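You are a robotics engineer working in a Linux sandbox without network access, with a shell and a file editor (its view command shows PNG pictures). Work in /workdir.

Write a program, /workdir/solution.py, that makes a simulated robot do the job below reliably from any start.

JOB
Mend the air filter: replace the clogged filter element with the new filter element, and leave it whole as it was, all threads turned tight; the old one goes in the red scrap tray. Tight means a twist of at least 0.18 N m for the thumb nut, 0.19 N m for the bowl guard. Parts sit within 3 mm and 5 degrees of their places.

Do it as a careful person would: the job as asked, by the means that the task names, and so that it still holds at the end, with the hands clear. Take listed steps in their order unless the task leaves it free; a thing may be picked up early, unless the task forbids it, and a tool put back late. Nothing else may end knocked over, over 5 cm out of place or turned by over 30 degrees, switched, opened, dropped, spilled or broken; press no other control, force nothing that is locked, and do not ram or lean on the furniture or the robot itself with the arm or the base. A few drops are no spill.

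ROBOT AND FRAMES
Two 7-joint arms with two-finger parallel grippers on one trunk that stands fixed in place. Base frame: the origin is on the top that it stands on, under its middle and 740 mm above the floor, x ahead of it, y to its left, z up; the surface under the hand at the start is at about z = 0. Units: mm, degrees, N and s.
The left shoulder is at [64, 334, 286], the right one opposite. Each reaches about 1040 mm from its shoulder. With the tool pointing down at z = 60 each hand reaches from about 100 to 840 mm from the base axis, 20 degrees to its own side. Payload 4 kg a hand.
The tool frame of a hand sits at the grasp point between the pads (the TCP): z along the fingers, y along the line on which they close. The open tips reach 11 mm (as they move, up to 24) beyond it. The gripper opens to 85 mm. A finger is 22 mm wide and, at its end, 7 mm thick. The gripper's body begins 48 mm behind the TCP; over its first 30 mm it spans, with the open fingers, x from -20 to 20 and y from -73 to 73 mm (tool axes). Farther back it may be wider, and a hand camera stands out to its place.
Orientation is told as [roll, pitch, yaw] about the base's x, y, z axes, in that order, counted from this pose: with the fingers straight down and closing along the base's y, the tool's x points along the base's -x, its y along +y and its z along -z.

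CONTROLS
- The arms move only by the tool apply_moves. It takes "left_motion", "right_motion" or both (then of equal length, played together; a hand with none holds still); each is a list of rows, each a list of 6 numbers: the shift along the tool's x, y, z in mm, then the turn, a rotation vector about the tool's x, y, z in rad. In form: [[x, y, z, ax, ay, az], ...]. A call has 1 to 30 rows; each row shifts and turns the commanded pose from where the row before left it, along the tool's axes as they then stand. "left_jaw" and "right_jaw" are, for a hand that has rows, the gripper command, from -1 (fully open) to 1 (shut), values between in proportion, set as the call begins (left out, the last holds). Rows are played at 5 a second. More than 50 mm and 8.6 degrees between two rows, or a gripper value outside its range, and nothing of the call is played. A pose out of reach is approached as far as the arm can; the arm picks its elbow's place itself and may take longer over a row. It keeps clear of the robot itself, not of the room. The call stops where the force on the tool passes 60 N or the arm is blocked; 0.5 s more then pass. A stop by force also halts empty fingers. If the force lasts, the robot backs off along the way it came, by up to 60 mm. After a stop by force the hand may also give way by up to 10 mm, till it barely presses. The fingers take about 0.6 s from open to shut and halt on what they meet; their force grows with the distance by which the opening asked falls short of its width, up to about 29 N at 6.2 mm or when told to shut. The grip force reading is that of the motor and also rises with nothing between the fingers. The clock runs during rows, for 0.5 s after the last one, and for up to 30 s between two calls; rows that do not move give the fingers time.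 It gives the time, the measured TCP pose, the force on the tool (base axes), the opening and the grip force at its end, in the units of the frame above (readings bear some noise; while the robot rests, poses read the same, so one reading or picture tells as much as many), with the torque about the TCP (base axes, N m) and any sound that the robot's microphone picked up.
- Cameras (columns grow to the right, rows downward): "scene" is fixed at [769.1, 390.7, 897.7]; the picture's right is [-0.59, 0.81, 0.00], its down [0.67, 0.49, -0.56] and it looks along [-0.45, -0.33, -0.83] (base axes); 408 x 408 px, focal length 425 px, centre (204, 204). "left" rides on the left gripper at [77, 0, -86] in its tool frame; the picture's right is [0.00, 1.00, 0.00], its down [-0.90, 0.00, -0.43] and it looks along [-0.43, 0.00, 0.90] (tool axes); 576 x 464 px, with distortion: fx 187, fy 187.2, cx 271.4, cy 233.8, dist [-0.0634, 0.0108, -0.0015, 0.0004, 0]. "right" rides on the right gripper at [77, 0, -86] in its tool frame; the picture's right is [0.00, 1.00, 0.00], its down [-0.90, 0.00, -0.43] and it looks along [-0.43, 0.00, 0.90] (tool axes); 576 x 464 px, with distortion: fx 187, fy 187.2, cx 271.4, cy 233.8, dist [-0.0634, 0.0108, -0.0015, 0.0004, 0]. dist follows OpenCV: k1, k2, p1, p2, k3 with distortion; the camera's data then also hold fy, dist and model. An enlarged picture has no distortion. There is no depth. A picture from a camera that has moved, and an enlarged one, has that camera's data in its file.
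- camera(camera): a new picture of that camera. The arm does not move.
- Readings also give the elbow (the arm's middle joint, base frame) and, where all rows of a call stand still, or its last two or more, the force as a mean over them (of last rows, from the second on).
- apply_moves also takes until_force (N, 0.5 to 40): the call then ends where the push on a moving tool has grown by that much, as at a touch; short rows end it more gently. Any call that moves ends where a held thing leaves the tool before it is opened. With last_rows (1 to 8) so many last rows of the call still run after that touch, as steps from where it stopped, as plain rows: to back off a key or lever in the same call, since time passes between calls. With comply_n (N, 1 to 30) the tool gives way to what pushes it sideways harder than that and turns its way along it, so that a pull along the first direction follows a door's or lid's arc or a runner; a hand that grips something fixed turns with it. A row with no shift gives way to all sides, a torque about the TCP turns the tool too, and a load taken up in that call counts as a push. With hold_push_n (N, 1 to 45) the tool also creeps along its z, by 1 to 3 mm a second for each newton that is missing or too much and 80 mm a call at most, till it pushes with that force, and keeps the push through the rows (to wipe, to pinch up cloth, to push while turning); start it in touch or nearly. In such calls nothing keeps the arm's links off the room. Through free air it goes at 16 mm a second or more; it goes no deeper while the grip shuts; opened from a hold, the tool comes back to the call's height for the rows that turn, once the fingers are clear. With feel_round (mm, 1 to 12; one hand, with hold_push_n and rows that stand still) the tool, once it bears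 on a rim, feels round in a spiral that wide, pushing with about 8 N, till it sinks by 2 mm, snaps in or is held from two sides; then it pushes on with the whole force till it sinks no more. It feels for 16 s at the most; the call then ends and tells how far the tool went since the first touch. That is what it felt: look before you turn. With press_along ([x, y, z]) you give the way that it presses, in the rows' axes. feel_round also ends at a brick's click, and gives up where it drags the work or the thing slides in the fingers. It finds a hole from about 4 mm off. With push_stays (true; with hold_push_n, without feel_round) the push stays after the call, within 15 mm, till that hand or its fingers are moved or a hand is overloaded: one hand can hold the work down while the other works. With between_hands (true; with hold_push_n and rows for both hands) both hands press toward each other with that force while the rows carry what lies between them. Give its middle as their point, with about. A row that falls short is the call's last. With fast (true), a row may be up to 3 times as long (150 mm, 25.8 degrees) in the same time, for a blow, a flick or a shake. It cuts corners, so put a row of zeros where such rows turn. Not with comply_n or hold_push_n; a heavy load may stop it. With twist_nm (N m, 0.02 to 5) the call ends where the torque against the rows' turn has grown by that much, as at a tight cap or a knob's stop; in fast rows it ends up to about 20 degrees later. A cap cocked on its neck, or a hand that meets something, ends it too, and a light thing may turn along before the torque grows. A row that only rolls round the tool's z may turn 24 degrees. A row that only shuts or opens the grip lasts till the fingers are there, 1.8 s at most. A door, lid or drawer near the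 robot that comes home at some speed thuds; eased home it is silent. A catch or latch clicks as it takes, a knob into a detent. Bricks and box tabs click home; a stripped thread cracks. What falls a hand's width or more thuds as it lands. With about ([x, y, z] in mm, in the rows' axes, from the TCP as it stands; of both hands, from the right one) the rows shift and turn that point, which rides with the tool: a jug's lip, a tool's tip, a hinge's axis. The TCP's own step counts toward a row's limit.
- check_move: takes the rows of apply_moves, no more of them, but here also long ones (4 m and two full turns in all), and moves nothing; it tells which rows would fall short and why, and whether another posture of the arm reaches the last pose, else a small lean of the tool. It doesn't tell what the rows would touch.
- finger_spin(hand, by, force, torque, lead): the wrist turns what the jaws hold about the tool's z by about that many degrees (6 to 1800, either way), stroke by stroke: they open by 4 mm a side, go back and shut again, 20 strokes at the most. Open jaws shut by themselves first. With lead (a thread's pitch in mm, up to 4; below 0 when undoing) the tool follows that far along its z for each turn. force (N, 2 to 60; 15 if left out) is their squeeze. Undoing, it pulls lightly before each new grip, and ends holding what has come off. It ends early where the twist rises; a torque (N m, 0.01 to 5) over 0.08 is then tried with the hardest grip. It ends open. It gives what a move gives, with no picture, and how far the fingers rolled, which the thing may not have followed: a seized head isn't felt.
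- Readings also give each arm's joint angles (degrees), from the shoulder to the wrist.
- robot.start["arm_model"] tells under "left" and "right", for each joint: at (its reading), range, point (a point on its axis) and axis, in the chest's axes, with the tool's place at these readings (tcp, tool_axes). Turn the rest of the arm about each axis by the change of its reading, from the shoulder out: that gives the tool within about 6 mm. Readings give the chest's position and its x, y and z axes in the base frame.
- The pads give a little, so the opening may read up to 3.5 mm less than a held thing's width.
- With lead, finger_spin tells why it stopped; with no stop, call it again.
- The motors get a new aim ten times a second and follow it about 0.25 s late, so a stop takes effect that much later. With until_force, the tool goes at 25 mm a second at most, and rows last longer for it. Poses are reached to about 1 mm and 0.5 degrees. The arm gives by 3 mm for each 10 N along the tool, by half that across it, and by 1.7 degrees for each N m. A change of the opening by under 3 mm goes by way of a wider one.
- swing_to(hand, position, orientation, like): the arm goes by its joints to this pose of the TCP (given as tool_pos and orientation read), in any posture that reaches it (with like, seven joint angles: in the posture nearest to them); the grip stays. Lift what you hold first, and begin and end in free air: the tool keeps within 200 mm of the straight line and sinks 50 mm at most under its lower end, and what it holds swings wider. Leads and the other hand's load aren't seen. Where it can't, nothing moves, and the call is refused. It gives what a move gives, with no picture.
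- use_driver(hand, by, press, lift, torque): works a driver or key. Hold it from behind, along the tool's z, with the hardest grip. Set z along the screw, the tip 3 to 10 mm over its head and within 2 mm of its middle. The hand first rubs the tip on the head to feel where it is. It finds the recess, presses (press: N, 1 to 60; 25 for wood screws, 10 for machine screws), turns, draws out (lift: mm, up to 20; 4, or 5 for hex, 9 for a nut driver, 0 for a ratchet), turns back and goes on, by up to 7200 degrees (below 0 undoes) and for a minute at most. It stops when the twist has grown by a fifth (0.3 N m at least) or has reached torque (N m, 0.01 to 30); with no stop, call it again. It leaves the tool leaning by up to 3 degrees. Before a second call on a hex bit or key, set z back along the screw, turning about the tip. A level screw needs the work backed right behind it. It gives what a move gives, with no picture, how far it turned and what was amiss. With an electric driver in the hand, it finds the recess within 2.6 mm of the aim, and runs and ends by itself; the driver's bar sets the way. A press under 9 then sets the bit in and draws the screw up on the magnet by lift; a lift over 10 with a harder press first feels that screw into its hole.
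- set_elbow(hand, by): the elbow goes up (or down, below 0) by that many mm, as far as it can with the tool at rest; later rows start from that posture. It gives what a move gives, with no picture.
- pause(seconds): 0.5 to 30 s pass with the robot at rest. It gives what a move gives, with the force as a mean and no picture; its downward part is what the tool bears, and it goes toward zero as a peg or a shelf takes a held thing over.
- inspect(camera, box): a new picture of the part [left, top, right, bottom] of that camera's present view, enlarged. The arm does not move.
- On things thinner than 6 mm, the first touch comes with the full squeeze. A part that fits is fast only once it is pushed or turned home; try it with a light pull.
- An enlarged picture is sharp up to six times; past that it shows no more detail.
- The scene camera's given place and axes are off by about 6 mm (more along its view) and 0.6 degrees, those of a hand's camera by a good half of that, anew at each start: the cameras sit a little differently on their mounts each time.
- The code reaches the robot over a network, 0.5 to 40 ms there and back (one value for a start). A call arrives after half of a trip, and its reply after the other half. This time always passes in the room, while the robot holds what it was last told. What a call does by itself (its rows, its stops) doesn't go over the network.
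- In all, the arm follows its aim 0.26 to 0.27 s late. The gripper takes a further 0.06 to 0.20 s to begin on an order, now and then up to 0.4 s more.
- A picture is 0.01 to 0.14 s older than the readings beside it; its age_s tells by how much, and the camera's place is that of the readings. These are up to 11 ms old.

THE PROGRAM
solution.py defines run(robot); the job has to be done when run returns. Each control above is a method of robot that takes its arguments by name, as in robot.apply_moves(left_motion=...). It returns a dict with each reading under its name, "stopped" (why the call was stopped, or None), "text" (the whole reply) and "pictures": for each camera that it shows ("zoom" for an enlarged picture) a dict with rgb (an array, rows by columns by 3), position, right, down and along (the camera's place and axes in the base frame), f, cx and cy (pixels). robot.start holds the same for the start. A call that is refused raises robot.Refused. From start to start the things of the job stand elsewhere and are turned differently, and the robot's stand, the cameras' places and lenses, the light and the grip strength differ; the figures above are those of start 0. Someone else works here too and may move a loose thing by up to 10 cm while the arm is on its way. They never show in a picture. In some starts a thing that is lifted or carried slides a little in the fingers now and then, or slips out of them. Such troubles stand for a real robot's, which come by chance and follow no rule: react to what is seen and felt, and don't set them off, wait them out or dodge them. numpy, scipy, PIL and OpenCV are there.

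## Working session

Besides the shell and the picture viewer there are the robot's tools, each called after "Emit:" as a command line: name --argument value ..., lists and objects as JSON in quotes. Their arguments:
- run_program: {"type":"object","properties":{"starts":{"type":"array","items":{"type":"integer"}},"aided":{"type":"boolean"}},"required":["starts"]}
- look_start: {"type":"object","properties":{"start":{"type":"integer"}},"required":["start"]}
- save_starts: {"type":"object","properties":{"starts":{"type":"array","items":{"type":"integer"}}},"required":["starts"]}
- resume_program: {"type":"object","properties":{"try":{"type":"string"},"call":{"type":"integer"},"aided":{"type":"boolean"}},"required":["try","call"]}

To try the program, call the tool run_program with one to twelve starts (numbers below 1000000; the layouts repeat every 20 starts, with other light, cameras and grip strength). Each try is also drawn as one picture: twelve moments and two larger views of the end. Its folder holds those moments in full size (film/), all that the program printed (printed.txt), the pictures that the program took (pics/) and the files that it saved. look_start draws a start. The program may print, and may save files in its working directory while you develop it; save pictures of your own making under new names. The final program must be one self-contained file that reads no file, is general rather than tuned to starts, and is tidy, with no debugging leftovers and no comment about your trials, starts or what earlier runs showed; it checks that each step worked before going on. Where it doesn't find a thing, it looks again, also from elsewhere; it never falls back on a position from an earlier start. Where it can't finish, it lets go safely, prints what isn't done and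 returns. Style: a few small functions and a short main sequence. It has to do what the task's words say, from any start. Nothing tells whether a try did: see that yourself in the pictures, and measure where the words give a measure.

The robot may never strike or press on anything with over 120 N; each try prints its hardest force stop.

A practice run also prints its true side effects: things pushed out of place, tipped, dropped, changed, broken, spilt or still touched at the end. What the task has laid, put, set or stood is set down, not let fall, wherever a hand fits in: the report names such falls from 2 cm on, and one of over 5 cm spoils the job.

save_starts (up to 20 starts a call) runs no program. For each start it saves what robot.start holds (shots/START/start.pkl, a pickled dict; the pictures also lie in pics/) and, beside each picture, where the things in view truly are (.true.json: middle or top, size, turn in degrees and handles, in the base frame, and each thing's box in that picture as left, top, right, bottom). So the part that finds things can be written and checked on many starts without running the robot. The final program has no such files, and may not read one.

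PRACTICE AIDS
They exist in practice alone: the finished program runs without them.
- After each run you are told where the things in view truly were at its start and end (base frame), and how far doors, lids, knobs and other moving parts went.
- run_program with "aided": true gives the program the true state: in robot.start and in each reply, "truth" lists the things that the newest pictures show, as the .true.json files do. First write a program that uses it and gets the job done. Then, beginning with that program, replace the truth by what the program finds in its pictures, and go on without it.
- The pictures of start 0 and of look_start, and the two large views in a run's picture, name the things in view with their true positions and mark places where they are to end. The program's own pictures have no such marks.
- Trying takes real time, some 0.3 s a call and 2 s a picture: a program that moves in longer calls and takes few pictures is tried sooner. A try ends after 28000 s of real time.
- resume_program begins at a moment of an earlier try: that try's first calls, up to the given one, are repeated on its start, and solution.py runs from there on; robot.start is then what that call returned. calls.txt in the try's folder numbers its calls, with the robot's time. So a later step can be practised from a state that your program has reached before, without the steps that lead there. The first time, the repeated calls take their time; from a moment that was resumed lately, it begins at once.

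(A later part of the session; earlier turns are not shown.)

Emit:
run_program --starts '[20,21,23,28,32,33,35,36]'

```text
start 20: the program ran to its end; ended at 589 s after 293 calls; force stops 0; side effects: none; picture: runs/018_start20/film.png
truly, at the start (base frame, mm): swirl ring middle [360.0, 85.0, 71.0], turned 180.0 degrees; new filter element middle [592.0, 129.0, 20.0], turned -157.0 degrees; clear filter bowl middle [360.0, 85.0, 112.0], turned 180.0 degrees; bowl guard middle [360.0, 85.0, 103.0], turned 180.0 degrees; clogged filter element middle [360.0, 85.0, 96.0], turned 180.0 degrees; scrap top [125.0, 85.0, 4.0], turned 180.0 degrees; air filter leaflet middle [451.0, -183.0, 133.0], turned 173.0 degrees
truly, at the end (base frame, mm): swirl ring middle [360.0, 85.0, 71.0], turned 180.0 degrees; new filter element middle [360.0, 85.0, 96.0], turned -157.0 degrees; baffle disc middle [360.0, 84.0, 122.0], turned 86.0 degrees; clear filter bowl middle [360.0, 85.0, 112.0], turned -160.0 degrees; thumb nut middle [360.0, 85.0, 135.0], turned -174.0 degrees; bowl guard middle [360.0, 85.0, 103.0], turned -56.0 degrees; clogged filter element middle [125.0, 85.0, 24.0], turned 127.0 degrees; scrap top [125.0, 85.0, 4.0], turned 180.0 degrees; air filter leaflet middle [451.0, -183.0, 133.0], turned 173.0 degrees; red scrap tray middle [125.0, 85.0, 18.0], turned 180.0 degrees
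2.0, -3.4, 0.4] M -0.05 el 545.4 gf 39.5 op 54.7  
279 568.6 put_on/screw_tight/regrip/release 1 [360.0, 85.8, 142.5] e [-0.7, 0.7, 1.3] [-0.3, -0.3, -20.3] j7 105.5 F [-0.03, -0.48, -0.87] M -0.02 el 544.4 gf 0.0 op 70.1  
280 573.4 put_on/screw_tight/regrip/roll 14 [360.5, 85.4, 142.2] e [-0.2, 0.3, 0.4] [-0.1, -0.4, -59.9] j7 -96.2 F [0.2, -0.1, -0.1] M -0.01 el 494.2 gf 0.0 op 70.1  
281 574.8 put_on/screw_tight/regrip/grasp 1 [360.0, 85.0, 142.0] e [-0.7, -0.1, 0.2] [-0.2, -0.5, -60.0] j7 -96.1 F [-1.79, -1.21, 0.37] M -0.02 el 496.3 gf 39.4 op 55.5  
282 575.5 put_on/screw_tight/roll 1 [360.0, 85.1, 141.9] e [-0.7, 0.0, 0.2] [-0.1, -0.7, -75.3] j7 -86.1 F [-0.5, -1.6, -0.1] M -0.02 el 544.9 gf 39.5 op 55.5  
283 576.7 put_on/screw_tight/roll 3 [360.0, 85.1, 141.9] e [-0.7, 0.0, 0.2] [-0.1, -0.7, -81.8] j7 -80.6 F [-0.18, -0.35, 0.29] M 0.05 el 550.7 gf 39.1 op 55.5  
284 577.8 put_on/screw_tight/roll 3 [360.0, 85.1, 141.8] e [-0.7, 0.0, 0.2] [-0.1, -0.7, -88.9] j7 -74.6 F [-1.76, -1.83, 0.37] M 0.17 el 559.3 gf 39.6 op 55.5  
285 579.0 put_on/screw_tight/roll 3 [360.0, 85.1, 141.8] e [-0.7, 0.0, 0.2] [-0.1, -0.7, -91.7] j7 -72.3 F [-2.22, -1.91, 0.49] M 0.22 el 564.5 gf 40.0 op 55.5  
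286 580.1 put_on/screw_tight/roll 3 [360.0, 85.1, 141.8] e [-0.7, 0.0, 0.2] [-0.1, -0.7, -94.8] j7 -69.7 F [-2.34, -1.75, 0.81] M 0.23 el 564.7 gf 39.4 op 55.5  
287 581.3 put_on/screw_tight/roll 3 [360.0, 85.1, 141.8] e [-0.7, 0.0, 0.2] [-0.1, -0.7, -97.7] j7 -67.3 F [-2.08, -2.22, 1.0] M 0.28 el 566.2 gf 39.3 op 55.5  
288 582.4 put_on/screw_tight/roll 3 [360.0, 85.1, 141.8] e [-0.7, 0.0, 0.3] [-0.1, -0.7, -100.5] j7 -65.0 F [-1.79, -2.16, 0.31] M 0.32 el 571.3 gf 39.5 op 55.5  
289 583.5 put_on/screw_tight/roll 3 [360.0, 85.1, 141.7] e [-0.7, 0.0, 0.2] [-0.1, -0.8, -103.4] j7 -62.5 F [-2.59, -2.03, 0.4] M 0.32 el 573.0 gf 40.4 op 55.5  
290 584.7 put_on/screw_tight/roll 3 [360.1, 85.1, 141.7] e [-0.6, 0.0, 0.2] [-0.1, -0.8, -106.5] j7 -60.0 F [-4.26, -0.5, 0.99] M 0.34 el 576.1 gf 38.5 op 55.5  
291 586.2 put_on/release 1 [360.1, 85.1, 141.8] e [-0.6, 0.0, 0.3] [-0.1, -0.8, -106.5] j7 -60.0 F [-0.28, -0.15, -0.12] M 0.04 el 576.1 gf 0.1 op 71.9  
292 587.2 put_on/rise_to/glide 2 [361.1, 86.0, 201.8] e [0.4, 0.9, 1.8] [0.1, -0.8, -107.0] j7 -64.9 F [-0.4, -0.1, 1.1] M -0.03 el 604.5 gf 0.0 op 71.9  
293 588.5 rise_to/glide 4 [361.5, 86.4, 300.9] e [0.7, 1.1, 0.9] [0.0, -0.8, -107.0] j7 -71.9 F [-0.4, -0.5, -0.1] M -0.01 el 632.6 gf 0.1 op 71.9  
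The filter is mended.

start 21: the program ran to its end; ended at 400 s after 191 calls; force stops 0; side effects: none; picture: runs/018_start21/film.png
truly, at the start (base frame, mm): swirl ring middle [410.0, 85.0, 71.0], turned 180.0 degrees; new filter element middle [514.0, 148.0, 20.0], turned -135.0 degrees; clear filter bowl middle [410.0, 85.0, 112.0], turned 180.0 degrees; bowl guard middle [410.0, 85.0, 103.0], turned 180.0 degrees; clogged filter element middle [410.0, 85.0, 96.0], turned 180.0 degrees; scrap top [175.0, 85.0, 4.0], turned 180.0 degrees; air filter leaflet middle [459.0, -184.0, 133.0], turned 172.0 degrees
truly, at the end (base frame, mm): swirl ring middle [410.0, 85.0, 71.0], turned -180.0 degrees; new filter element middle [514.0, 148.0, 20.0], turned -135.0 degrees; baffle disc middle [410.0, 85.0, 122.0], turned -180.0 degrees; clear filter bowl middle [329.0, 226.0, 52.0], turned 151.0 degrees; thumb nut middle [410.0, 85.0, 140.0], turned -155.0 degrees; bowl guard middle [451.0, 246.0, 52.0], turned 36.0 degrees; clogged filter element middle [410.0, 85.0, 96.0], turned -180.0 degrees; scrap top [175.0, 85.0, 4.0], turned 180.0 degrees; air filter leaflet middle [459.0, -184.0, 133.0], turned 172.0 degrees; red scrap tray middle [175.0, 85.0, 18.0], turned 180.0 degrees
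1.1, 0.4] M -0.02 el 639.5 gf 0.0 op 42.3  
180 376.4 take_off/pull_off/travel/glide 30 [410.9, 85.3, 197.9] e [0.6, 0.0, -2.0] [0.3, -0.2, 144.6] j7 -51.8 F [-0.5, -0.4, -0.3] M -0.02 el 521.3 gf 0.1 op 46.5  
181 382.9 take_off/pull_off/travel/glide 30 [411.4, 85.4, 199.7] e [1.4, 0.0, -0.3] [0.0, 0.0, -15.1] j7 102.4 F [-0.2, 0.1, -0.1] M 0.01 el 474.9 gf 0.1 op 46.5  
182 383.9 take_off/pull_off/travel/glide 2 [411.3, 85.0, 198.6] e [1.3, -0.4, -1.4] [-0.1, 0.1, -15.6] j7 102.8 F [-0.1, 0.6, 0.0] M -0.02 el 473.1 gf 0.1 op 46.5  
183 384.6 take_off/pull_off/travel/glide 1 [410.5, 85.9, 194.2] e [0.5, 0.5, -0.8] [0.0, 0.1, -15.6] j7 102.5 F [0.3, 0.3, -0.2] M 0.04 el 471.8 gf 0.1 op 46.5  
184 387.0 take_off/pull_off/feel_to 9 [409.9, 85.6, 155.1] e [-0.1, 0.2, -0.9] [0.0, 0.1, -15.6] j7 100.6 F [-0.2, 1.2, -0.4] M 0.01 el 453.4 gf 0.2 op 46.5  
185 388.6 take_off/pull_off/grasp 1 [409.8, 85.1, 155.2] e [-0.2, -0.3, -0.8] [-0.2, 0.1, -15.6] j7 100.6 F [-0.23, -1.54, 0.16] M -0.01 el 450.3 gf 40.0 op 27.1  
186 390.2 take_off/pull_off/unscrew/roll 5 [409.8, 85.0, 155.2] e [-0.2, -0.4, -0.8] [-0.1, 0.1, -3.9] j7 89.8 F [-1.5, -4.0, -0.5] M -0.01 el 464.5 gf 40.2 op 27.1  
187 395.8 take_off/pull_off/unscrew/roll 14 [410.0, 85.2, 156.1] e [-0.0, -0.2, -0.8] [-0.1, -0.1, -69.6] j7 -175.9 F [-1.0, -5.9, -0.9] M -0.02 el 629.7 gf 40.0 op 27.1  
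Trouble: a pose is out of reach.
188 396.9 recover/feel_to 11 [410.0, 85.4, 156.3] e [0.0, 0.2, -45.7] [-0.3, -0.3, -69.4] j7 -175.9 F [-2.1, -1.8, 0.5] M -0.04 el 628.6 gf 40.4 op 27.1 the force on the tool changed by as much as was asked; the commanded pose now lies on the row's line, as far along as the tool got 
189 397.8 recover/feel_to 30 [410.0, 85.5, 156.3] e [0.0, 0.3, 139.3] [-0.4, -0.4, -69.5] j7 -175.8 F [-0.5, -1.0, -1.2] M 0.03 el 629.6 gf 39.4 op 27.1 the force on the tool changed by as much as was asked; the commanded pose now lies on the row's line, as far along as the tool got 
190 399.0 recover/release 1 [409.9, 86.8, 156.4] e [-0.1, 1.6, 0.1] [-0.4, -0.5, -69.5] j7 -175.6 F [-0.02, -1.14, -0.06] M -0.05 el 626.6 gf 0.0 op 42.2  
191 399.9 recover/rise_to/glide 2 [408.9, 87.1, 200.8] e [-1.1, 1.9, 0.8] [-0.1, 0.1, -69.5] j7 -172.8 F [-0.8, 0.3, 0.5] M -0.04 el 643.9 gf 0.1 op 42.2  
Stopped, as a pose is out of reach. Not done: take off the thumb nut, take off the baffle disc, take off the clogged element, fit the new element, fit the baffle disc, fit the thumb nut, fit the bowl, fit the bowl guard.

start 23: the program ran to its end; ended at 597 s after 299 calls; force stops 0; side effects: none; picture: runs/018_start23/film.png
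truly, at the start (base frame, mm): new filter element middle [238.0, -51.0, 20.0], turned 165.0 degrees; clear filter bowl middle [390.0, -85.0, 112.0], turned 0.0 degrees; bowl guard middle [390.0, -85.0, 103.0], turned 0.0 degrees; scrap top [625.0, -85.0, 4.0], turned 0.0 degrees; air filter leaflet middle [405.0, 122.0, 133.0], turned 0.0 degrees
truly, at the end (base frame, mm): new filter element middle [390.0, -84.0, 96.0], turned 152.0 degrees; baffle disc middle [390.0, -84.0, 122.0], turned 54.0 degrees; clear filter bowl middle [390.0, -84.0, 112.0], turned 72.0 degrees; thumb nut middle [390.0, -85.0, 135.0], turned -177.0 degrees; bowl guard middle [390.0, -85.0, 103.0], turned -95.0 degrees; clogged filter element middle [624.0, -85.0, 24.0], turned 36.0 degrees; scrap top [625.0, -85.0, 4.0], turned 0.0 degrees; air filter leaflet middle [405.0, 122.0, 133.0], turned 0.0 degrees; red scrap tray middle [625.0, -85.0, 18.0], turned 0.0 degrees
e [-0.2, -0.1, 0.3] [0.1, -0.3, 57.3] j7 -106.2 F [1.8, -1.0, 0.4] M -0.05 el 552.6 gf 42.1 op 55.1  
285 576.9 put_on/screw_tight/regrip/release 1 [389.9, -84.9, 143.0] e [-0.1, 0.1, 1.2] [0.1, -0.3, 57.3] j7 -106.3 F [0.18, -0.04, -0.77] M -0.03 el 554.5 gf 0.1 op 70.4  
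286 581.8 put_on/screw_tight/regrip/roll 14 [390.1, -84.8, 142.6] e [0.1, 0.2, 0.8] [0.1, 0.0, 17.5] j7 106.1 F [-0.2, 0.2, 0.4] M 0.04 el 525.1 gf 0.0 op 70.4  
287 583.5 put_on/screw_tight/regrip/grasp 1 [389.4, -85.2, 142.9] e [-0.6, -0.2, 1.1] [0.1, -0.1, 17.6] j7 106.1 F [0.04, -0.35, 0.43] M -0.04 el 524.7 gf 42.9 op 55.6  
288 584.3 put_on/screw_tight/roll 1 [389.4, -85.1, 142.9] e [-0.6, -0.1, 1.2] [0.1, 0.0, 2.2] j7 97.0 F [0.2, 1.4, 0.3] M 0.04 el 568.2 gf 42.5 op 55.6  
289 585.4 put_on/screw_tight/roll 3 [389.4, -85.0, 142.8] e [-0.6, 0.0, 1.1] [0.1, 0.0, -4.5] j7 91.3 F [-0.07, -0.06, 0.13] M -0.01 el 569.7 gf 42.8 op 55.6  
290 586.5 put_on/screw_tight/roll 3 [389.4, -85.0, 142.8] e [-0.6, 0.0, 1.2] [0.1, 0.0, -11.3] j7 85.7 F [0.21, 0.53, 0.44] M 0.06 el 577.4 gf 42.5 op 55.6  
291 587.7 put_on/screw_tight/roll 3 [389.4, -84.9, 142.7] e [-0.6, 0.1, 1.1] [0.1, 0.0, -18.2] j7 80.0 F [0.24, -0.28, 0.3] M 0.2 el 582.9 gf 42.5 op 55.6  
292 588.8 put_on/screw_tight/roll 3 [389.4, -84.9, 142.7] e [-0.6, 0.1, 1.1] [0.1, 0.0, -21.0] j7 77.6 F [0.32, 0.36, 0.26] M 0.24 el 588.5 gf 42.8 op 55.6  
293 590.0 put_on/screw_tight/roll 3 [389.4, -84.8, 142.7] e [-0.6, 0.2, 1.2] [0.1, 0.0, -23.9] j7 75.3 F [0.73, -0.53, -0.24] M 0.29 el 591.7 gf 42.7 op 55.6  
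294 591.1 put_on/screw_tight/roll 3 [389.4, -84.8, 142.7] e [-0.6, 0.2, 1.2] [0.1, 0.0, -26.9] j7 72.8 F [-0.24, -0.31, 0.14] M 0.31 el 592.0 gf 42.0 op 55.6  
295 592.3 put_on/screw_tight/roll 3 [389.4, -84.8, 142.7] e [-0.6, 0.2, 1.2] [0.1, 0.0, -30.1] j7 70.2 F [0.61, -0.15, 0.24] M 0.34 el 594.5 gf 42.5 op 55.6  
296 593.4 put_on/screw_tight/roll 3 [389.6, -84.7, 142.7] e [-0.4, 0.3, 1.2] [0.1, 0.0, -32.6] j7 68.1 F [0.17, 0.0, 0.05] M 0.58 el 597.6 gf 42.6 op 55.6  
297 594.6 put_on/release 1 [389.7, -84.8, 142.6] e [-0.3, 0.2, 1.1] [0.1, 0.0, -33.7] j7 67.3 F [-0.1, -0.47, -0.32] M 0.0 el 597.3 gf 0.0 op 72.0  
298 595.5 put_on/rise_to/glide 2 [388.7, -85.2, 202.2] e [-1.3, -0.2, 2.2] [0.3, 0.0, -33.7] j7 71.4 F [-0.9, -0.5, 0.3] M 0.0 el 617.0 gf 0.0 op 72.0  
299 596.9 rise_to/glide 4 [389.6, -86.1, 301.0] e [-0.1, -1.1, 1.0] [0.2, 0.0, -33.6] j7 78.4 F [-0.3, 0.2, -0.9] M 0.02 el 643.7 gf 0.1 op 72.0  
The filter is mended.

start 28: the program ran to its end; ended at 593 s after 287 calls; force stops 0; side effects: none; picture: runs/018_start28/film.png
truly, at the start (base frame, mm): swirl ring middle [390.0, -85.0, 71.0], turned 0.0 degrees; new filter element middle [127.0, 41.0, 20.0], turned -35.0 degrees; clear filter bowl middle [390.0, -85.0, 112.0], turned 0.0 degrees; bowl guard middle [390.0, -85.0, 103.0], turned 0.0 degrees; clogged filter element middle [390.0, -85.0, 96.0], turned 0.0 degrees; scrap top [625.0, -85.0, 4.0], turned 0.0 degrees; air filter leaflet middle [485.0, 156.0, 133.0], turned 10.0 degrees
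truly, at the end (base frame, mm): swirl ring middle [390.0, -85.0, 71.0], turned 0.0 degrees; new filter element middle [390.0, -84.0, 96.0], turned -36.0 degrees; baffle disc middle [390.0, -84.0, 122.0], turned 165.0 degrees; clear filter bowl middle [391.0, -85.0, 112.0], turned 72.0 degrees; thumb nut middle [390.0, -85.0, 135.0], turned 10.0 degrees; bowl guard middle [390.0, -85.0, 103.0], turned -93.0 degrees; clogged filter element middle [624.0, -84.0, 24.0], turned 91.0 degrees; scrap top [625.0, -85.0, 4.0], turned 0.0 degrees; air filter leaflet middle [485.0, 156.0, 133.0], turned 10.0 degrees; red scrap tray middle [625.0, -85.0, 18.0], turned 0.0 degrees
.3] e [0.6, 0.3, 1.5] [0.2, 0.2, 17.7] j7 104.4 F [0.0, -0.4, 0.5] M -0.02 el 504.5 gf 0.2 op 70.1  
273 576.4 screw_tight/regrip/settle/glide 1 [389.8, -84.1, 142.2] e [0.6, 0.8, 1.5] [-0.1, 0.2, 17.3] j7 104.0 F [-0.1, 0.0, 0.2] M -0.01 el 506.2 gf 0.1 op 70.1  
274 578.4 put_on/screw_tight/regrip/grasp 1 [390.1, -85.1, 142.4] e [0.8, -0.3, 1.4] [-0.2, 0.0, 17.3] j7 103.8 F [0.24, -0.37, 0.12] M 0.03 el 507.3 gf 31.5 op 55.6  
275 579.1 put_on/screw_tight/roll 1 [390.1, -85.1, 142.3] e [0.8, -0.3, 1.4] [-0.1, 0.1, 2.3] j7 94.8 F [1.4, -0.9, -0.1] M -0.05 el 554.6 gf 31.4 op 55.6  
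276 580.2 put_on/screw_tight/roll 3 [390.2, -85.1, 142.2] e [0.9, -0.3, 1.3] [-0.1, 0.1, -4.3] j7 89.1 F [0.18, -0.02, 0.27] M -0.04 el 558.9 gf 31.7 op 55.6  
277 581.4 put_on/screw_tight/roll 3 [390.2, -85.1, 142.2] e [0.9, -0.3, 1.4] [-0.1, 0.1, -11.4] j7 83.2 F [0.16, -0.32, 0.08] M 0.1 el 560.7 gf 31.6 op 55.6  
278 582.5 put_on/screw_tight/roll 3 [390.2, -85.1, 142.2] e [0.9, -0.3, 1.4] [-0.1, 0.1, -14.1] j7 80.9 F [0.27, -0.17, -0.01] M 0.16 el 569.0 gf 31.7 op 55.6  
279 583.7 put_on/screw_tight/roll 3 [390.2, -85.1, 142.2] e [0.9, -0.3, 1.4] [-0.1, 0.1, -17.1] j7 78.4 F [0.59, -0.31, 0.03] M 0.16 el 568.3 gf 31.6 op 55.6  
280 584.8 put_on/screw_tight/roll 3 [390.2, -85.1, 142.1] e [0.9, -0.3, 1.3] [-0.1, 0.1, -19.8] j7 76.2 F [-0.13, -0.13, 0.15] M 0.25 el 571.2 gf 31.6 op 55.6  
281 585.9 put_on/screw_tight/roll 3 [390.2, -85.1, 142.1] e [0.9, -0.3, 1.3] [-0.1, 0.1, -23.0] j7 73.6 F [0.24, -0.46, 0.21] M 0.28 el 573.8 gf 31.8 op 55.6  
282 587.1 put_on/screw_tight/roll 3 [390.1, -85.1, 142.1] e [0.8, -0.3, 1.3] [-0.1, 0.1, -25.9] j7 71.1 F [2.17, -0.94, 0.4] M 0.33 el 579.4 gf 31.9 op 55.6  
283 588.2 put_on/screw_tight/roll 3 [390.2, -85.1, 142.1] e [0.9, -0.3, 1.4] [-0.1, 0.1, -29.0] j7 68.1 F [0.75, -0.04, 0.2] M 0.29 el 579.4 gf 31.4 op 55.6  
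284 589.3 put_on/screw_tight/roll 3 [390.2, -85.1, 142.1] e [0.9, -0.3, 1.4] [-0.1, 0.1, -31.9] j7 65.7 F [0.77, -0.22, 0.12] M 0.35 el 581.9 gf 31.4 op 55.6  
285 590.5 put_on/release 1 [390.2, -85.1, 142.1] e [0.9, -0.3, 1.4] [-0.1, 0.1, -32.4] j7 65.3 F [0.09, 0.18, -0.06] M 0.01 el 581.9 gf 0.0 op 72.0  
286 591.4 put_on/rise_to/glide 2 [389.4, -84.9, 201.7] e [0.1, -0.1, 1.7] [0.1, 0.1, -32.4] j7 70.0 F [-0.5, -0.2, -0.2] M 0.01 el 607.7 gf 0.1 op 72.0  
287 592.8 rise_to/glide 4 [389.4, -84.1, 301.1] e [0.1, 0.7, 1.1] [0.0, 0.1, -32.3] j7 75.9 F [-0.2, -0.6, 0.4] M 0.01 el 632.9 gf 0.1 op 72.0  
The filter is mended.

start 32: the program ran to its end; ended at 631 s after 309 calls; force stops 0; side effects: none; picture: runs/018_start32/film.png
truly, at the start (base frame, mm): swirl ring middle [390.0, -85.0, 71.0], turned 0.0 degrees; new filter element middle [353.0, -7.0, 20.0], turned -55.0 degrees; clear filter bowl middle [390.0, -85.0, 112.0], turned 0.0 degrees; bowl guard middle [390.0, -85.0, 103.0], turned 0.0 degrees; clogged filter element middle [390.0, -85.0, 96.0], turned 0.0 degrees; scrap top [625.0, -85.0, 4.0], turned 0.0 degrees; air filter leaflet middle [505.0, 206.0, 133.0], turned 1.0 degrees; red scrap tray middle [625.0, -85.0, 18.0], turned 0.0 degrees
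truly, at the end (base frame, mm): swirl ring middle [390.0, -85.0, 71.0], turned 0.0 degrees; new filter element middle [390.0, -86.0, 96.0], turned -55.0 degrees; clear filter bowl middle [390.0, -85.0, 112.0], turned 42.0 degrees; bowl guard middle [390.0, -85.0, 103.0], turned -67.0 degrees; clogged filter element middle [626.0, -84.0, 24.0], turned 92.0 degrees; scrap top [625.0, -85.0, 4.0], turned 0.0 degrees; red scrap tray middle [625.0, -85.0, 18.0], turned 0.0 degrees; air filter leaflet middle [505.0, 206.0, 133.0], turned 1.0 degrees
] e [-2.4, 0.3, 0.5] [-0.1, -0.1, 56.5] j7 -105.6 F [0.23, -1.38, -0.65] M 0.02 el 541.2 gf 0.0 op 70.9  
295 614.9 put_on/screw_tight/regrip/roll 14 [389.6, -84.0, 142.0] e [-2.4, 1.5, 0.2] [0.0, 0.2, 16.9] j7 103.3 F [-0.3, -0.4, 0.2] M 0.01 el 505.2 gf 0.1 op 70.9  
296 616.6 put_on/screw_tight/regrip/grasp 1 [390.0, -85.1, 142.1] e [-2.0, 0.4, 0.3] [0.0, 0.2, 17.0] j7 103.4 F [-0.86, -1.8, 0.71] M -0.02 el 505.4 gf 39.3 op 55.1  
297 617.3 put_on/screw_tight/roll 1 [390.0, -85.1, 142.0] e [-2.0, 0.4, 0.3] [0.0, 0.2, 2.1] j7 94.4 F [0.2, -0.7, 0.6] M -0.04 el 549.1 gf 39.7 op 55.1  
298 618.5 put_on/screw_tight/roll 3 [390.0, -85.1, 142.0] e [-2.0, 0.4, 0.3] [0.0, 0.2, -5.1] j7 88.3 F [0.06, -0.58, -0.04] M 0.0 el 557.2 gf 39.4 op 55.1  
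299 619.6 put_on/screw_tight/roll 3 [390.0, -85.1, 141.9] e [-2.0, 0.4, 0.3] [0.0, 0.2, -11.8] j7 82.6 F [0.14, -0.27, 0.22] M 0.11 el 562.8 gf 40.0 op 55.1  
300 620.7 put_on/screw_tight/roll 3 [390.0, -85.0, 141.9] e [-2.0, 0.5, 0.3] [0.0, 0.2, -14.7] j7 80.2 F [0.05, -0.14, 0.05] M 0.17 el 566.1 gf 39.5 op 55.1  
301 621.9 put_on/screw_tight/roll 3 [390.0, -85.0, 141.9] e [-2.0, 0.5, 0.3] [0.0, 0.2, -17.7] j7 77.7 F [0.37, -0.03, 0.2] M 0.21 el 568.3 gf 39.7 op 55.1  
302 623.0 put_on/screw_tight/roll 3 [390.0, -85.0, 141.9] e [-2.0, 0.5, 0.3] [0.0, 0.2, -20.8] j7 75.1 F [0.22, -0.31, -0.19] M 0.24 el 574.0 gf 39.7 op 55.1  
303 624.2 put_on/screw_tight/roll 3 [390.0, -85.0, 141.9] e [-2.0, 0.5, 0.4] [0.0, 0.2, -23.6] j7 72.8 F [-1.59, -2.25, 0.69] M 0.29 el 573.7 gf 39.9 op 55.1  
304 625.3 put_on/screw_tight/roll 3 [390.0, -85.0, 141.9] e [-2.0, 0.5, 0.4] [0.0, 0.2, -26.3] j7 70.5 F [-1.33, -2.27, 0.11] M 0.35 el 574.9 gf 39.4 op 55.1  
305 626.4 put_on/screw_tight/roll 3 [390.1, -85.0, 141.9] e [-1.9, 0.5, 0.4] [0.0, 0.2, -29.5] j7 67.3 F [-1.17, -2.48, 0.14] M 0.35 el 574.9 gf 39.8 op 55.1  
306 627.6 put_on/screw_tight/roll 3 [390.0, -85.0, 141.9] e [-2.0, 0.5, 0.4] [0.0, 0.2, -32.6] j7 64.8 F [-0.03, -2.92, 0.03] M 0.34 el 580.4 gf 39.2 op 55.1  
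307 628.5 put_on/release 1 [389.1, -83.8, 143.0] e [-2.9, 1.7, 1.5] [0.0, 0.2, -33.1] j7 64.3 F [0.24, -0.52, -0.45] M -0.01 el 579.8 gf 0.0 op 72.7  
308 629.5 put_on/rise_to/glide 2 [389.6, -84.3, 202.1] e [-2.4, 1.2, 2.1] [0.1, 0.1, -33.1] j7 69.2 F [0.5, -0.4, 0.0] M -0.03 el 604.2 gf 0.0 op 72.7  
309 630.8 rise_to/glide 4 [390.7, -83.2, 300.6] e [-0.8, 2.1, 0.6] [0.1, 0.2, -33.1] j7 75.3 F [-0.4, -1.1, 0.4] M -0.02 el 629.9 gf 0.0 op 72.7  
The filter is mended.

start 33: the program ran to its end; ended at 585 s after 298 calls; force stops 0; side effects: none; picture: runs/018_start33/film.png
truly, at the start (base frame, mm): swirl ring middle [460.0, 85.0, 71.0], turned 180.0 degrees; new filter element middle [742.0, 31.0, 20.0], turned -35.0 degrees; clear filter bowl middle [460.0, 85.0, 112.0], turned 180.0 degrees; bowl guard middle [460.0, 85.0, 103.0], turned 180.0 degrees; clogged filter element middle [460.0, 85.0, 96.0], turned 180.0 degrees; scrap top [225.0, 85.0, 4.0], turned 180.0 degrees; air filter leaflet middle [383.0, -103.0, 133.0], turned 178.0 degrees; red scrap tray middle [225.0, 85.0, 18.0], turned 180.0 degrees
truly, at the end (base frame, mm): swirl ring middle [460.0, 85.0, 71.0], turned -180.0 degrees; new filter element middle [460.0, 85.0, 96.0], turned 18.0 degrees; baffle disc middle [460.0, 84.0, 122.0], turned 75.0 degrees; clear filter bowl middle [400.0, 225.0, 52.0], turned 148.0 degrees; thumb nut middle [461.0, 327.0, 7.0], turned 67.0 degrees; bowl guard middle [530.0, 225.0, 52.0], turned -15.0 degrees; clogged filter element middle [226.0, 86.0, 24.0], turned -128.0 degrees; scrap top [225.0, 85.0, 4.0], turned 180.0 degrees; red scrap tray middle [225.0, 85.0, 18.0], turned 180.0 degrees; air filter leaflet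 middle [383.0, -103.0, 133.0], turned 178.0 degrees
4, -0.3] [0.0, -0.2, -12.0] j7 105.5 F [-0.4, -0.2, 0.9] M -0.03 el 444.7 gf 0.1 op 45.6  
285 559.9 take_off/pull_off/settle/glide 1 [460.0, 85.6, 155.9] e [0.2, 1.3, 0.4] [0.0, -0.2, -12.0] j7 105.3 F [-0.7, 0.0, -0.1] M 0.0 el 446.5 gf 0.0 op 45.6  
286 560.6 take_off/pull_off/settle/glide 1 [460.7, 85.1, 154.7] e [0.8, 0.8, -0.3] [0.0, -0.2, -12.0] j7 105.4 F [-0.5, 0.3, 0.0] M -0.03 el 445.6 gf 0.0 op 45.6  
287 561.8 put_on/take_off/pull_off/grasp 1 [460.6, 84.8, 155.8] e [0.5, 0.4, 0.9] [0.0, -0.3, -12.0] j7 105.4 F [0.11, -0.71, 0.1] M 0.02 el 445.6 gf 40.8 op 27.3  
288 563.4 take_off/pull_off/unscrew/roll 5 [460.6, 84.9, 155.9] e [0.5, 0.5, 1.0] [0.0, -0.2, -0.2] j7 94.5 F [0.1, -1.6, 0.1] M 0.0 el 457.5 gf 41.1 op 27.3  
289 569.1 take_off/pull_off/unscrew/roll 14 [460.5, 84.7, 157.5] e [0.4, 0.3, 1.7] [-0.4, -0.4, -65.4] j7 -175.9 F [-0.7, -4.0, -1.0] M -0.02 el 606.0 gf 40.8 op 27.3  
Trouble: a pose is out of reach.
290 571.7 recover/feel_to 10 [461.8, 86.2, 200.9] e [1.3, 1.5, -1.1] [0.2, -0.2, -65.7] j7 -173.3 F [-0.4, -0.2, 0.1] M 0.01 el 621.0 gf 40.6 op 27.3  
291 573.2 recover/park/travel/glide 5 [460.6, 187.3, 201.6] e [0.5, 2.1, -0.4] [-0.2, -0.3, -90.3] j7 -143.1 F [-0.5, 0.3, -0.9] M -0.04 el 627.8 gf 40.2 op 27.3  
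292 camera recover/park/look real 762
293 577.5 park/set_down/travel/glide 18 [461.2, 327.0, 202.7] e [1.1, 1.8, 0.7] [0.0, -0.3, -176.6] j7 -57.1 F [0.2, 0.2, 0.5] M 0.01 el 542.1 gf 41.0 op 27.3  
294 579.2 park/set_down/travel/glide 6 [461.7, 327.1, 52.2] e [1.6, 1.9, 0.2] [0.0, -0.3, -177.1] j7 -66.8 F [-0.1, 1.0, -0.2] M 0.0 el 463.8 gf 40.8 op 27.3  
295 581.6 recover/park/set_down/feel_to 9 [460.7, 327.1, 23.9] e [0.6, 1.9, 8.9] [0.0, -0.3, -177.1] j7 -68.7 F [-0.3, -0.2, 0.5] M 0.04 el 447.0 gf 40.8 op 27.3 the force on the tool changed by as much as was asked; the commanded pose now lies on the row's line, as far along as the tool got 
296 582.7 recover/park/set_down/release 1 [460.7, 327.1, 23.8] e [0.6, 1.9, -0.1] [0.0, -0.3, -177.1] j7 -68.7 F [-0.14, 0.21, 0.26] M -0.01 el 447.0 gf 0.2 op 50.2  
297 584.5 park/set_down/rise_to/glide 6 [461.3, 324.8, 200.8] e [1.2, -0.4, 0.8] [0.0, -0.2, -177.1] j7 -56.8 F [-0.3, -0.3, 0.3] M -0.01 el 543.7 gf 0.1 op 50.2  
298 585.2 recover/rise_to/glide 1 [462.2, 325.0, 199.4] e [1.8, -0.1, -0.8] [0.0, -0.3, -176.6] j7 -57.2 F [-0.3, 0.0, 0.7] M 0.01 el 542.8 gf 0.0 op 50.1  
Stopped, as a pose is out of reach. Not done: fit the thumb nut, fit the bowl, fit the bowl guard.

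start 35: the program ran to its end; ended at 707 s after 344 calls; force stops 0; side effects: none; picture: runs/018_start35/film.png
truly, at the start (base frame, mm): swirl ring middle [410.0, 85.0, 71.0], turned 180.0 degrees; new filter element middle [368.0, 230.0, 20.0], turned 76.0 degrees; clear filter bowl middle [410.0, 85.0, 112.0], turned 180.0 degrees; bowl guard middle [410.0, 85.0, 103.0], turned 180.0 degrees; clogged filter element middle [410.0, 85.0, 96.0], turned 180.0 degrees; scrap top [175.0, 85.0, 4.0], turned 180.0 degrees; air filter leaflet middle [339.0, -220.0, 133.0], turned 178.0 degrees
truly, at the end (base frame, mm): swirl ring middle [410.0, 85.0, 71.0], turned 180.0 degrees; new filter element middle [411.0, 85.0, 96.0], turned 75.0 degrees; baffle disc middle [410.0, 85.0, 122.0], turned 25.0 degrees; clear filter bowl middle [410.0, 86.0, 112.0], turned -163.0 degrees; thumb nut middle [410.0, 85.0, 135.0], turned -143.0 degrees; bowl guard middle [410.0, 85.0, 103.0], turned -18.0 degrees; clogged filter element middle [174.0, 84.0, 24.0], turned 35.0 degrees; scrap top [175.0, 85.0, 4.0], turned 180.0 degrees; air filter leaflet middle [339.0, -220.0, 133.0], turned 178.0 degrees; red scrap tray middle [175.0, 85.0, 18.0], turned 180.0 degrees
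, 0.0, -0.1] [0.2, -0.2, -55.9] j7 -107.5 F [-0.6, -0.3, 1.0] M 0.01 el 547.0 gf 0.1 op 70.1  
330 690.6 put_on/screw_tight/regrip/grasp 1 [409.6, 85.6, 141.9] e [-0.0, -0.2, 0.1] [0.0, -0.2, -55.9] j7 -107.5 F [-0.38, -0.12, 0.37] M -0.03 el 547.1 gf 29.6 op 56.0  
331 691.3 put_on/screw_tight/roll 1 [409.8, 85.7, 141.8] e [0.2, -0.1, 0.1] [0.0, -0.2, -70.7] j7 -98.8 F [-0.5, -2.0, 0.9] M 0.01 el 585.2 gf 29.2 op 56.0  
332 692.5 put_on/screw_tight/roll 3 [409.9, 85.7, 141.7] e [0.3, -0.1, 0.0] [0.0, -0.2, -77.8] j7 -92.9 F [0.63, -0.96, 0.62] M 0.03 el 585.9 gf 29.0 op 56.0  
333 693.6 put_on/screw_tight/roll 3 [409.9, 85.7, 141.7] e [0.3, -0.1, 0.1] [0.0, -0.2, -84.3] j7 -87.6 F [0.71, -0.04, 0.19] M 0.12 el 594.1 gf 29.4 op 56.0  
334 694.7 put_on/screw_tight/roll 3 [410.0, 85.8, 141.7] e [0.4, 0.0, 0.1] [0.0, -0.2, -87.4] j7 -85.0 F [1.31, -2.44, -0.32] M 0.18 el 597.5 gf 29.3 op 56.0  
335 695.9 put_on/screw_tight/roll 3 [410.0, 85.7, 141.7] e [0.4, -0.1, 0.1] [0.0, -0.2, -90.4] j7 -82.5 F [0.04, -0.02, 0.06] M 0.17 el 600.8 gf 29.1 op 56.0  
336 697.0 put_on/screw_tight/roll 3 [410.1, 85.8, 141.7] e [0.5, 0.0, 0.1] [0.0, -0.2, -93.1] j7 -80.3 F [-0.58, -0.36, -0.22] M 0.22 el 599.7 gf 30.1 op 56.0  
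337 698.1 put_on/screw_tight/roll 3 [410.1, 85.8, 141.6] e [0.5, 0.0, 0.1] [0.0, -0.2, -96.3] j7 -77.7 F [0.39, -0.35, 0.12] M 0.24 el 602.3 gf 29.2 op 56.0  
338 700.0 put_on/screw_tight/roll 3 [410.1, 85.8, 141.6] e [0.5, 0.0, 0.1] [0.0, -0.2, -99.1] j7 -75.4 F [0.67, -1.13, -0.16] M 0.3 el 605.3 gf 29.6 op 56.0  
339 701.2 put_on/screw_tight/roll 3 [410.2, 85.8, 141.6] e [0.6, 0.0, 0.1] [0.0, -0.2, -102.1] j7 -73.0 F [1.6, -2.33, -0.08] M 0.35 el 607.7 gf 29.6 op 56.0  
340 702.3 put_on/screw_tight/roll 3 [410.2, 85.8, 141.6] e [0.6, 0.0, 0.1] [0.0, -0.2, -105.1] j7 -70.5 F [1.57, -3.05, -0.98] M 0.3 el 608.8 gf 29.4 op 56.0  
341 703.5 put_on/screw_tight/roll 3 [410.4, 86.1, 141.6] e [0.8, 0.3, 0.1] [0.0, -0.3, -107.9] j7 -68.2 F [2.31, -2.05, -0.46] M 0.55 el 611.9 gf 29.3 op 56.0  
342 705.2 put_on/release 1 [409.9, 86.3, 142.0] e [0.3, 0.5, 0.5] [0.0, -0.3, -108.9] j7 -67.4 F [0.49, -0.19, -0.95] M 0.02 el 615.5 gf 0.1 op 72.1  
343 706.1 put_on/rise_to/glide 2 [410.5, 86.4, 199.7] e [0.9, 0.6, -0.3] [0.1, -0.3, -108.9] j7 -71.4 F [0.2, -0.7, -0.1] M 0.01 el 627.3 gf 0.1 op 72.1  
344 707.4 rise_to/glide 4 [409.5, 87.7, 301.6] e [-0.3, 1.8, 1.6] [0.1, -0.3, -108.8] j7 -78.1 F [-0.5, -0.3, 0.8] M 0.0 el 655.5 gf 0.0 op 72.1  
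The filter is mended.

start 36: the program ran to its end; ended at 646 s after 309 calls; force stops 0; side effects: none; picture: runs/018_start36/film.png
truly, at the start (base frame, mm): swirl ring middle [390.0, -85.0, 71.0], turned 0.0 degrees; new filter element middle [348.0, -224.0, 20.0], turned -32.0 degrees; clear filter bowl middle [390.0, -85.0, 112.0], turned 0.0 degrees; bowl guard middle [390.0, -85.0, 103.0], turned 0.0 degrees; clogged filter element middle [390.0, -85.0, 96.0], turned 0.0 degrees; scrap top [625.0, -85.0, 4.0], turned 0.0 degrees; air filter leaflet middle [337.0, 106.0, 133.0], turned 3.0 degrees; red scrap tray middle [625.0, -85.0, 18.0], turned 0.0 degrees
truly, at the end (base frame, mm): swirl ring middle [390.0, -85.0, 71.0], turned 0.0 degrees; new filter element middle [391.0, -85.0, 96.0], turned 75.0 degrees; baffle disc middle [390.0, -85.0, 122.0], turned 46.0 degrees; clear filter bowl middle [390.0, -85.0, 112.0], turned -101.0 degrees; thumb nut middle [390.0, -85.0, 135.0], turned 162.0 degrees; bowl guard middle [390.0, -85.0, 103.0], turned -46.0 degrees; clogged filter element middle [625.0, -85.0, 24.0], turned 46.0 degrees; scrap top [625.0, -85.0, 4.0], turned 0.0 degrees; air filter leaflet middle [337.0, 106.0, 133.0], turned 3.0 degrees; red scrap tray middle [625.0, -85.0, 18.0], turned 0.0 degrees
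.3, -7.1, 0.1] M -0.05 el 442.5 gf 37.3 op 55.1  
295 626.2 put_on/screw_tight/regrip/release 1 [390.2, -84.5, 141.2] e [-0.4, -0.0, -0.4] [0.0, 0.0, 56.7] j7 -96.0 F [0.37, -0.72, -0.48] M -0.02 el 442.5 gf 0.1 op 70.7  
296 631.7 put_on/screw_tight/regrip/roll 14 [390.5, -85.2, 142.4] e [-0.1, -0.7, 0.6] [-0.1, 0.0, 17.5] j7 175.3 F [-1.0, -0.1, 0.1] M 0.01 el 663.8 gf 0.1 op 70.7  
297 633.1 put_on/screw_tight/regrip/grasp 1 [390.4, -84.9, 142.9] e [-0.2, -0.4, 1.1] [-0.1, -0.1, 17.4] j7 175.1 F [-0.07, -0.59, 0.29] M 0.0 el 664.5 gf 37.4 op 55.6  
298 633.9 put_on/screw_tight/roll 1 [390.4, -84.9, 142.8] e [-0.2, -0.4, 1.1] [-0.2, -0.1, 2.3] j7 166.4 F [0.6, -2.9, 1.7] M -0.01 el 654.9 gf 37.8 op 55.6  
299 635.0 put_on/screw_tight/roll 3 [390.4, -85.0, 142.7] e [-0.2, -0.5, 1.0] [-0.2, -0.1, -4.7] j7 160.7 F [0.12, -2.87, 2.67] M 0.04 el 654.9 gf 37.8 op 55.6  
300 636.1 put_on/screw_tight/roll 3 [390.4, -85.0, 142.7] e [-0.2, -0.5, 1.1] [-0.2, -0.1, -11.5] j7 155.1 F [0.82, -3.62, 2.32] M 0.11 el 649.7 gf 37.8 op 55.6  
301 637.2 put_on/screw_tight/roll 3 [390.4, -85.1, 142.7] e [-0.2, -0.6, 1.1] [-0.2, -0.1, -14.3] j7 152.8 F [1.22, -2.24, 0.66] M 0.18 el 653.8 gf 36.8 op 55.6  
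302 638.4 put_on/screw_tight/roll 3 [390.4, -85.1, 142.7] e [-0.2, -0.6, 1.1] [-0.2, -0.1, -17.5] j7 150.2 F [0.41, -3.48, 2.93] M 0.21 el 650.6 gf 37.2 op 55.6  
303 639.5 put_on/screw_tight/roll 3 [390.4, -85.1, 142.6] e [-0.2, -0.6, 1.0] [-0.2, -0.1, -20.1] j7 148.1 F [0.59, -3.33, 2.69] M 0.28 el 649.7 gf 37.8 op 55.6  
304 640.6 put_on/screw_tight/roll 3 [390.4, -85.1, 142.6] e [-0.2, -0.6, 1.1] [-0.2, -0.1, -23.1] j7 145.6 F [0.3, -1.36, 0.81] M 0.27 el 649.8 gf 37.2 op 55.6  
305 641.7 put_on/screw_tight/roll 3 [390.4, -85.2, 142.6] e [-0.2, -0.7, 1.1] [-0.2, -0.1, -26.2] j7 143.1 F [-0.43, -1.29, 2.9] M 0.31 el 650.6 gf 38.0 op 55.6  
306 642.8 put_on/screw_tight/roll 3 [390.4, -85.2, 142.6] e [-0.2, -0.7, 1.1] [-0.2, -0.1, -28.9] j7 140.9 F [0.15, -0.69, 0.34] M 0.33 el 644.5 gf 37.4 op 55.6  
307 644.0 put_on/release 1 [390.9, -85.1, 141.9] e [0.3, -0.6, 0.4] [-0.2, -0.1, -29.9] j7 140.1 F [-0.03, -0.04, -0.01] M -0.01 el 644.3 gf 0.0 op 71.7  
308 644.9 put_on/rise_to/glide 2 [389.8, -84.8, 202.8] e [-0.8, -0.3, 2.8] [0.0, -0.1, -29.8] j7 135.3 F [0.3, 0.2, -0.4] M -0.02 el 663.9 gf 0.1 op 71.7  
309 646.2 rise_to/glide 4 [387.8, -83.9, 300.8] e [-2.6, 0.6, 0.8] [-0.1, -0.1, -29.9] j7 129.9 F [-0.9, 0.8, -0.6] M 0.0 el 681.8 gf 0.1 op 71.7  
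The filter is mended.
```

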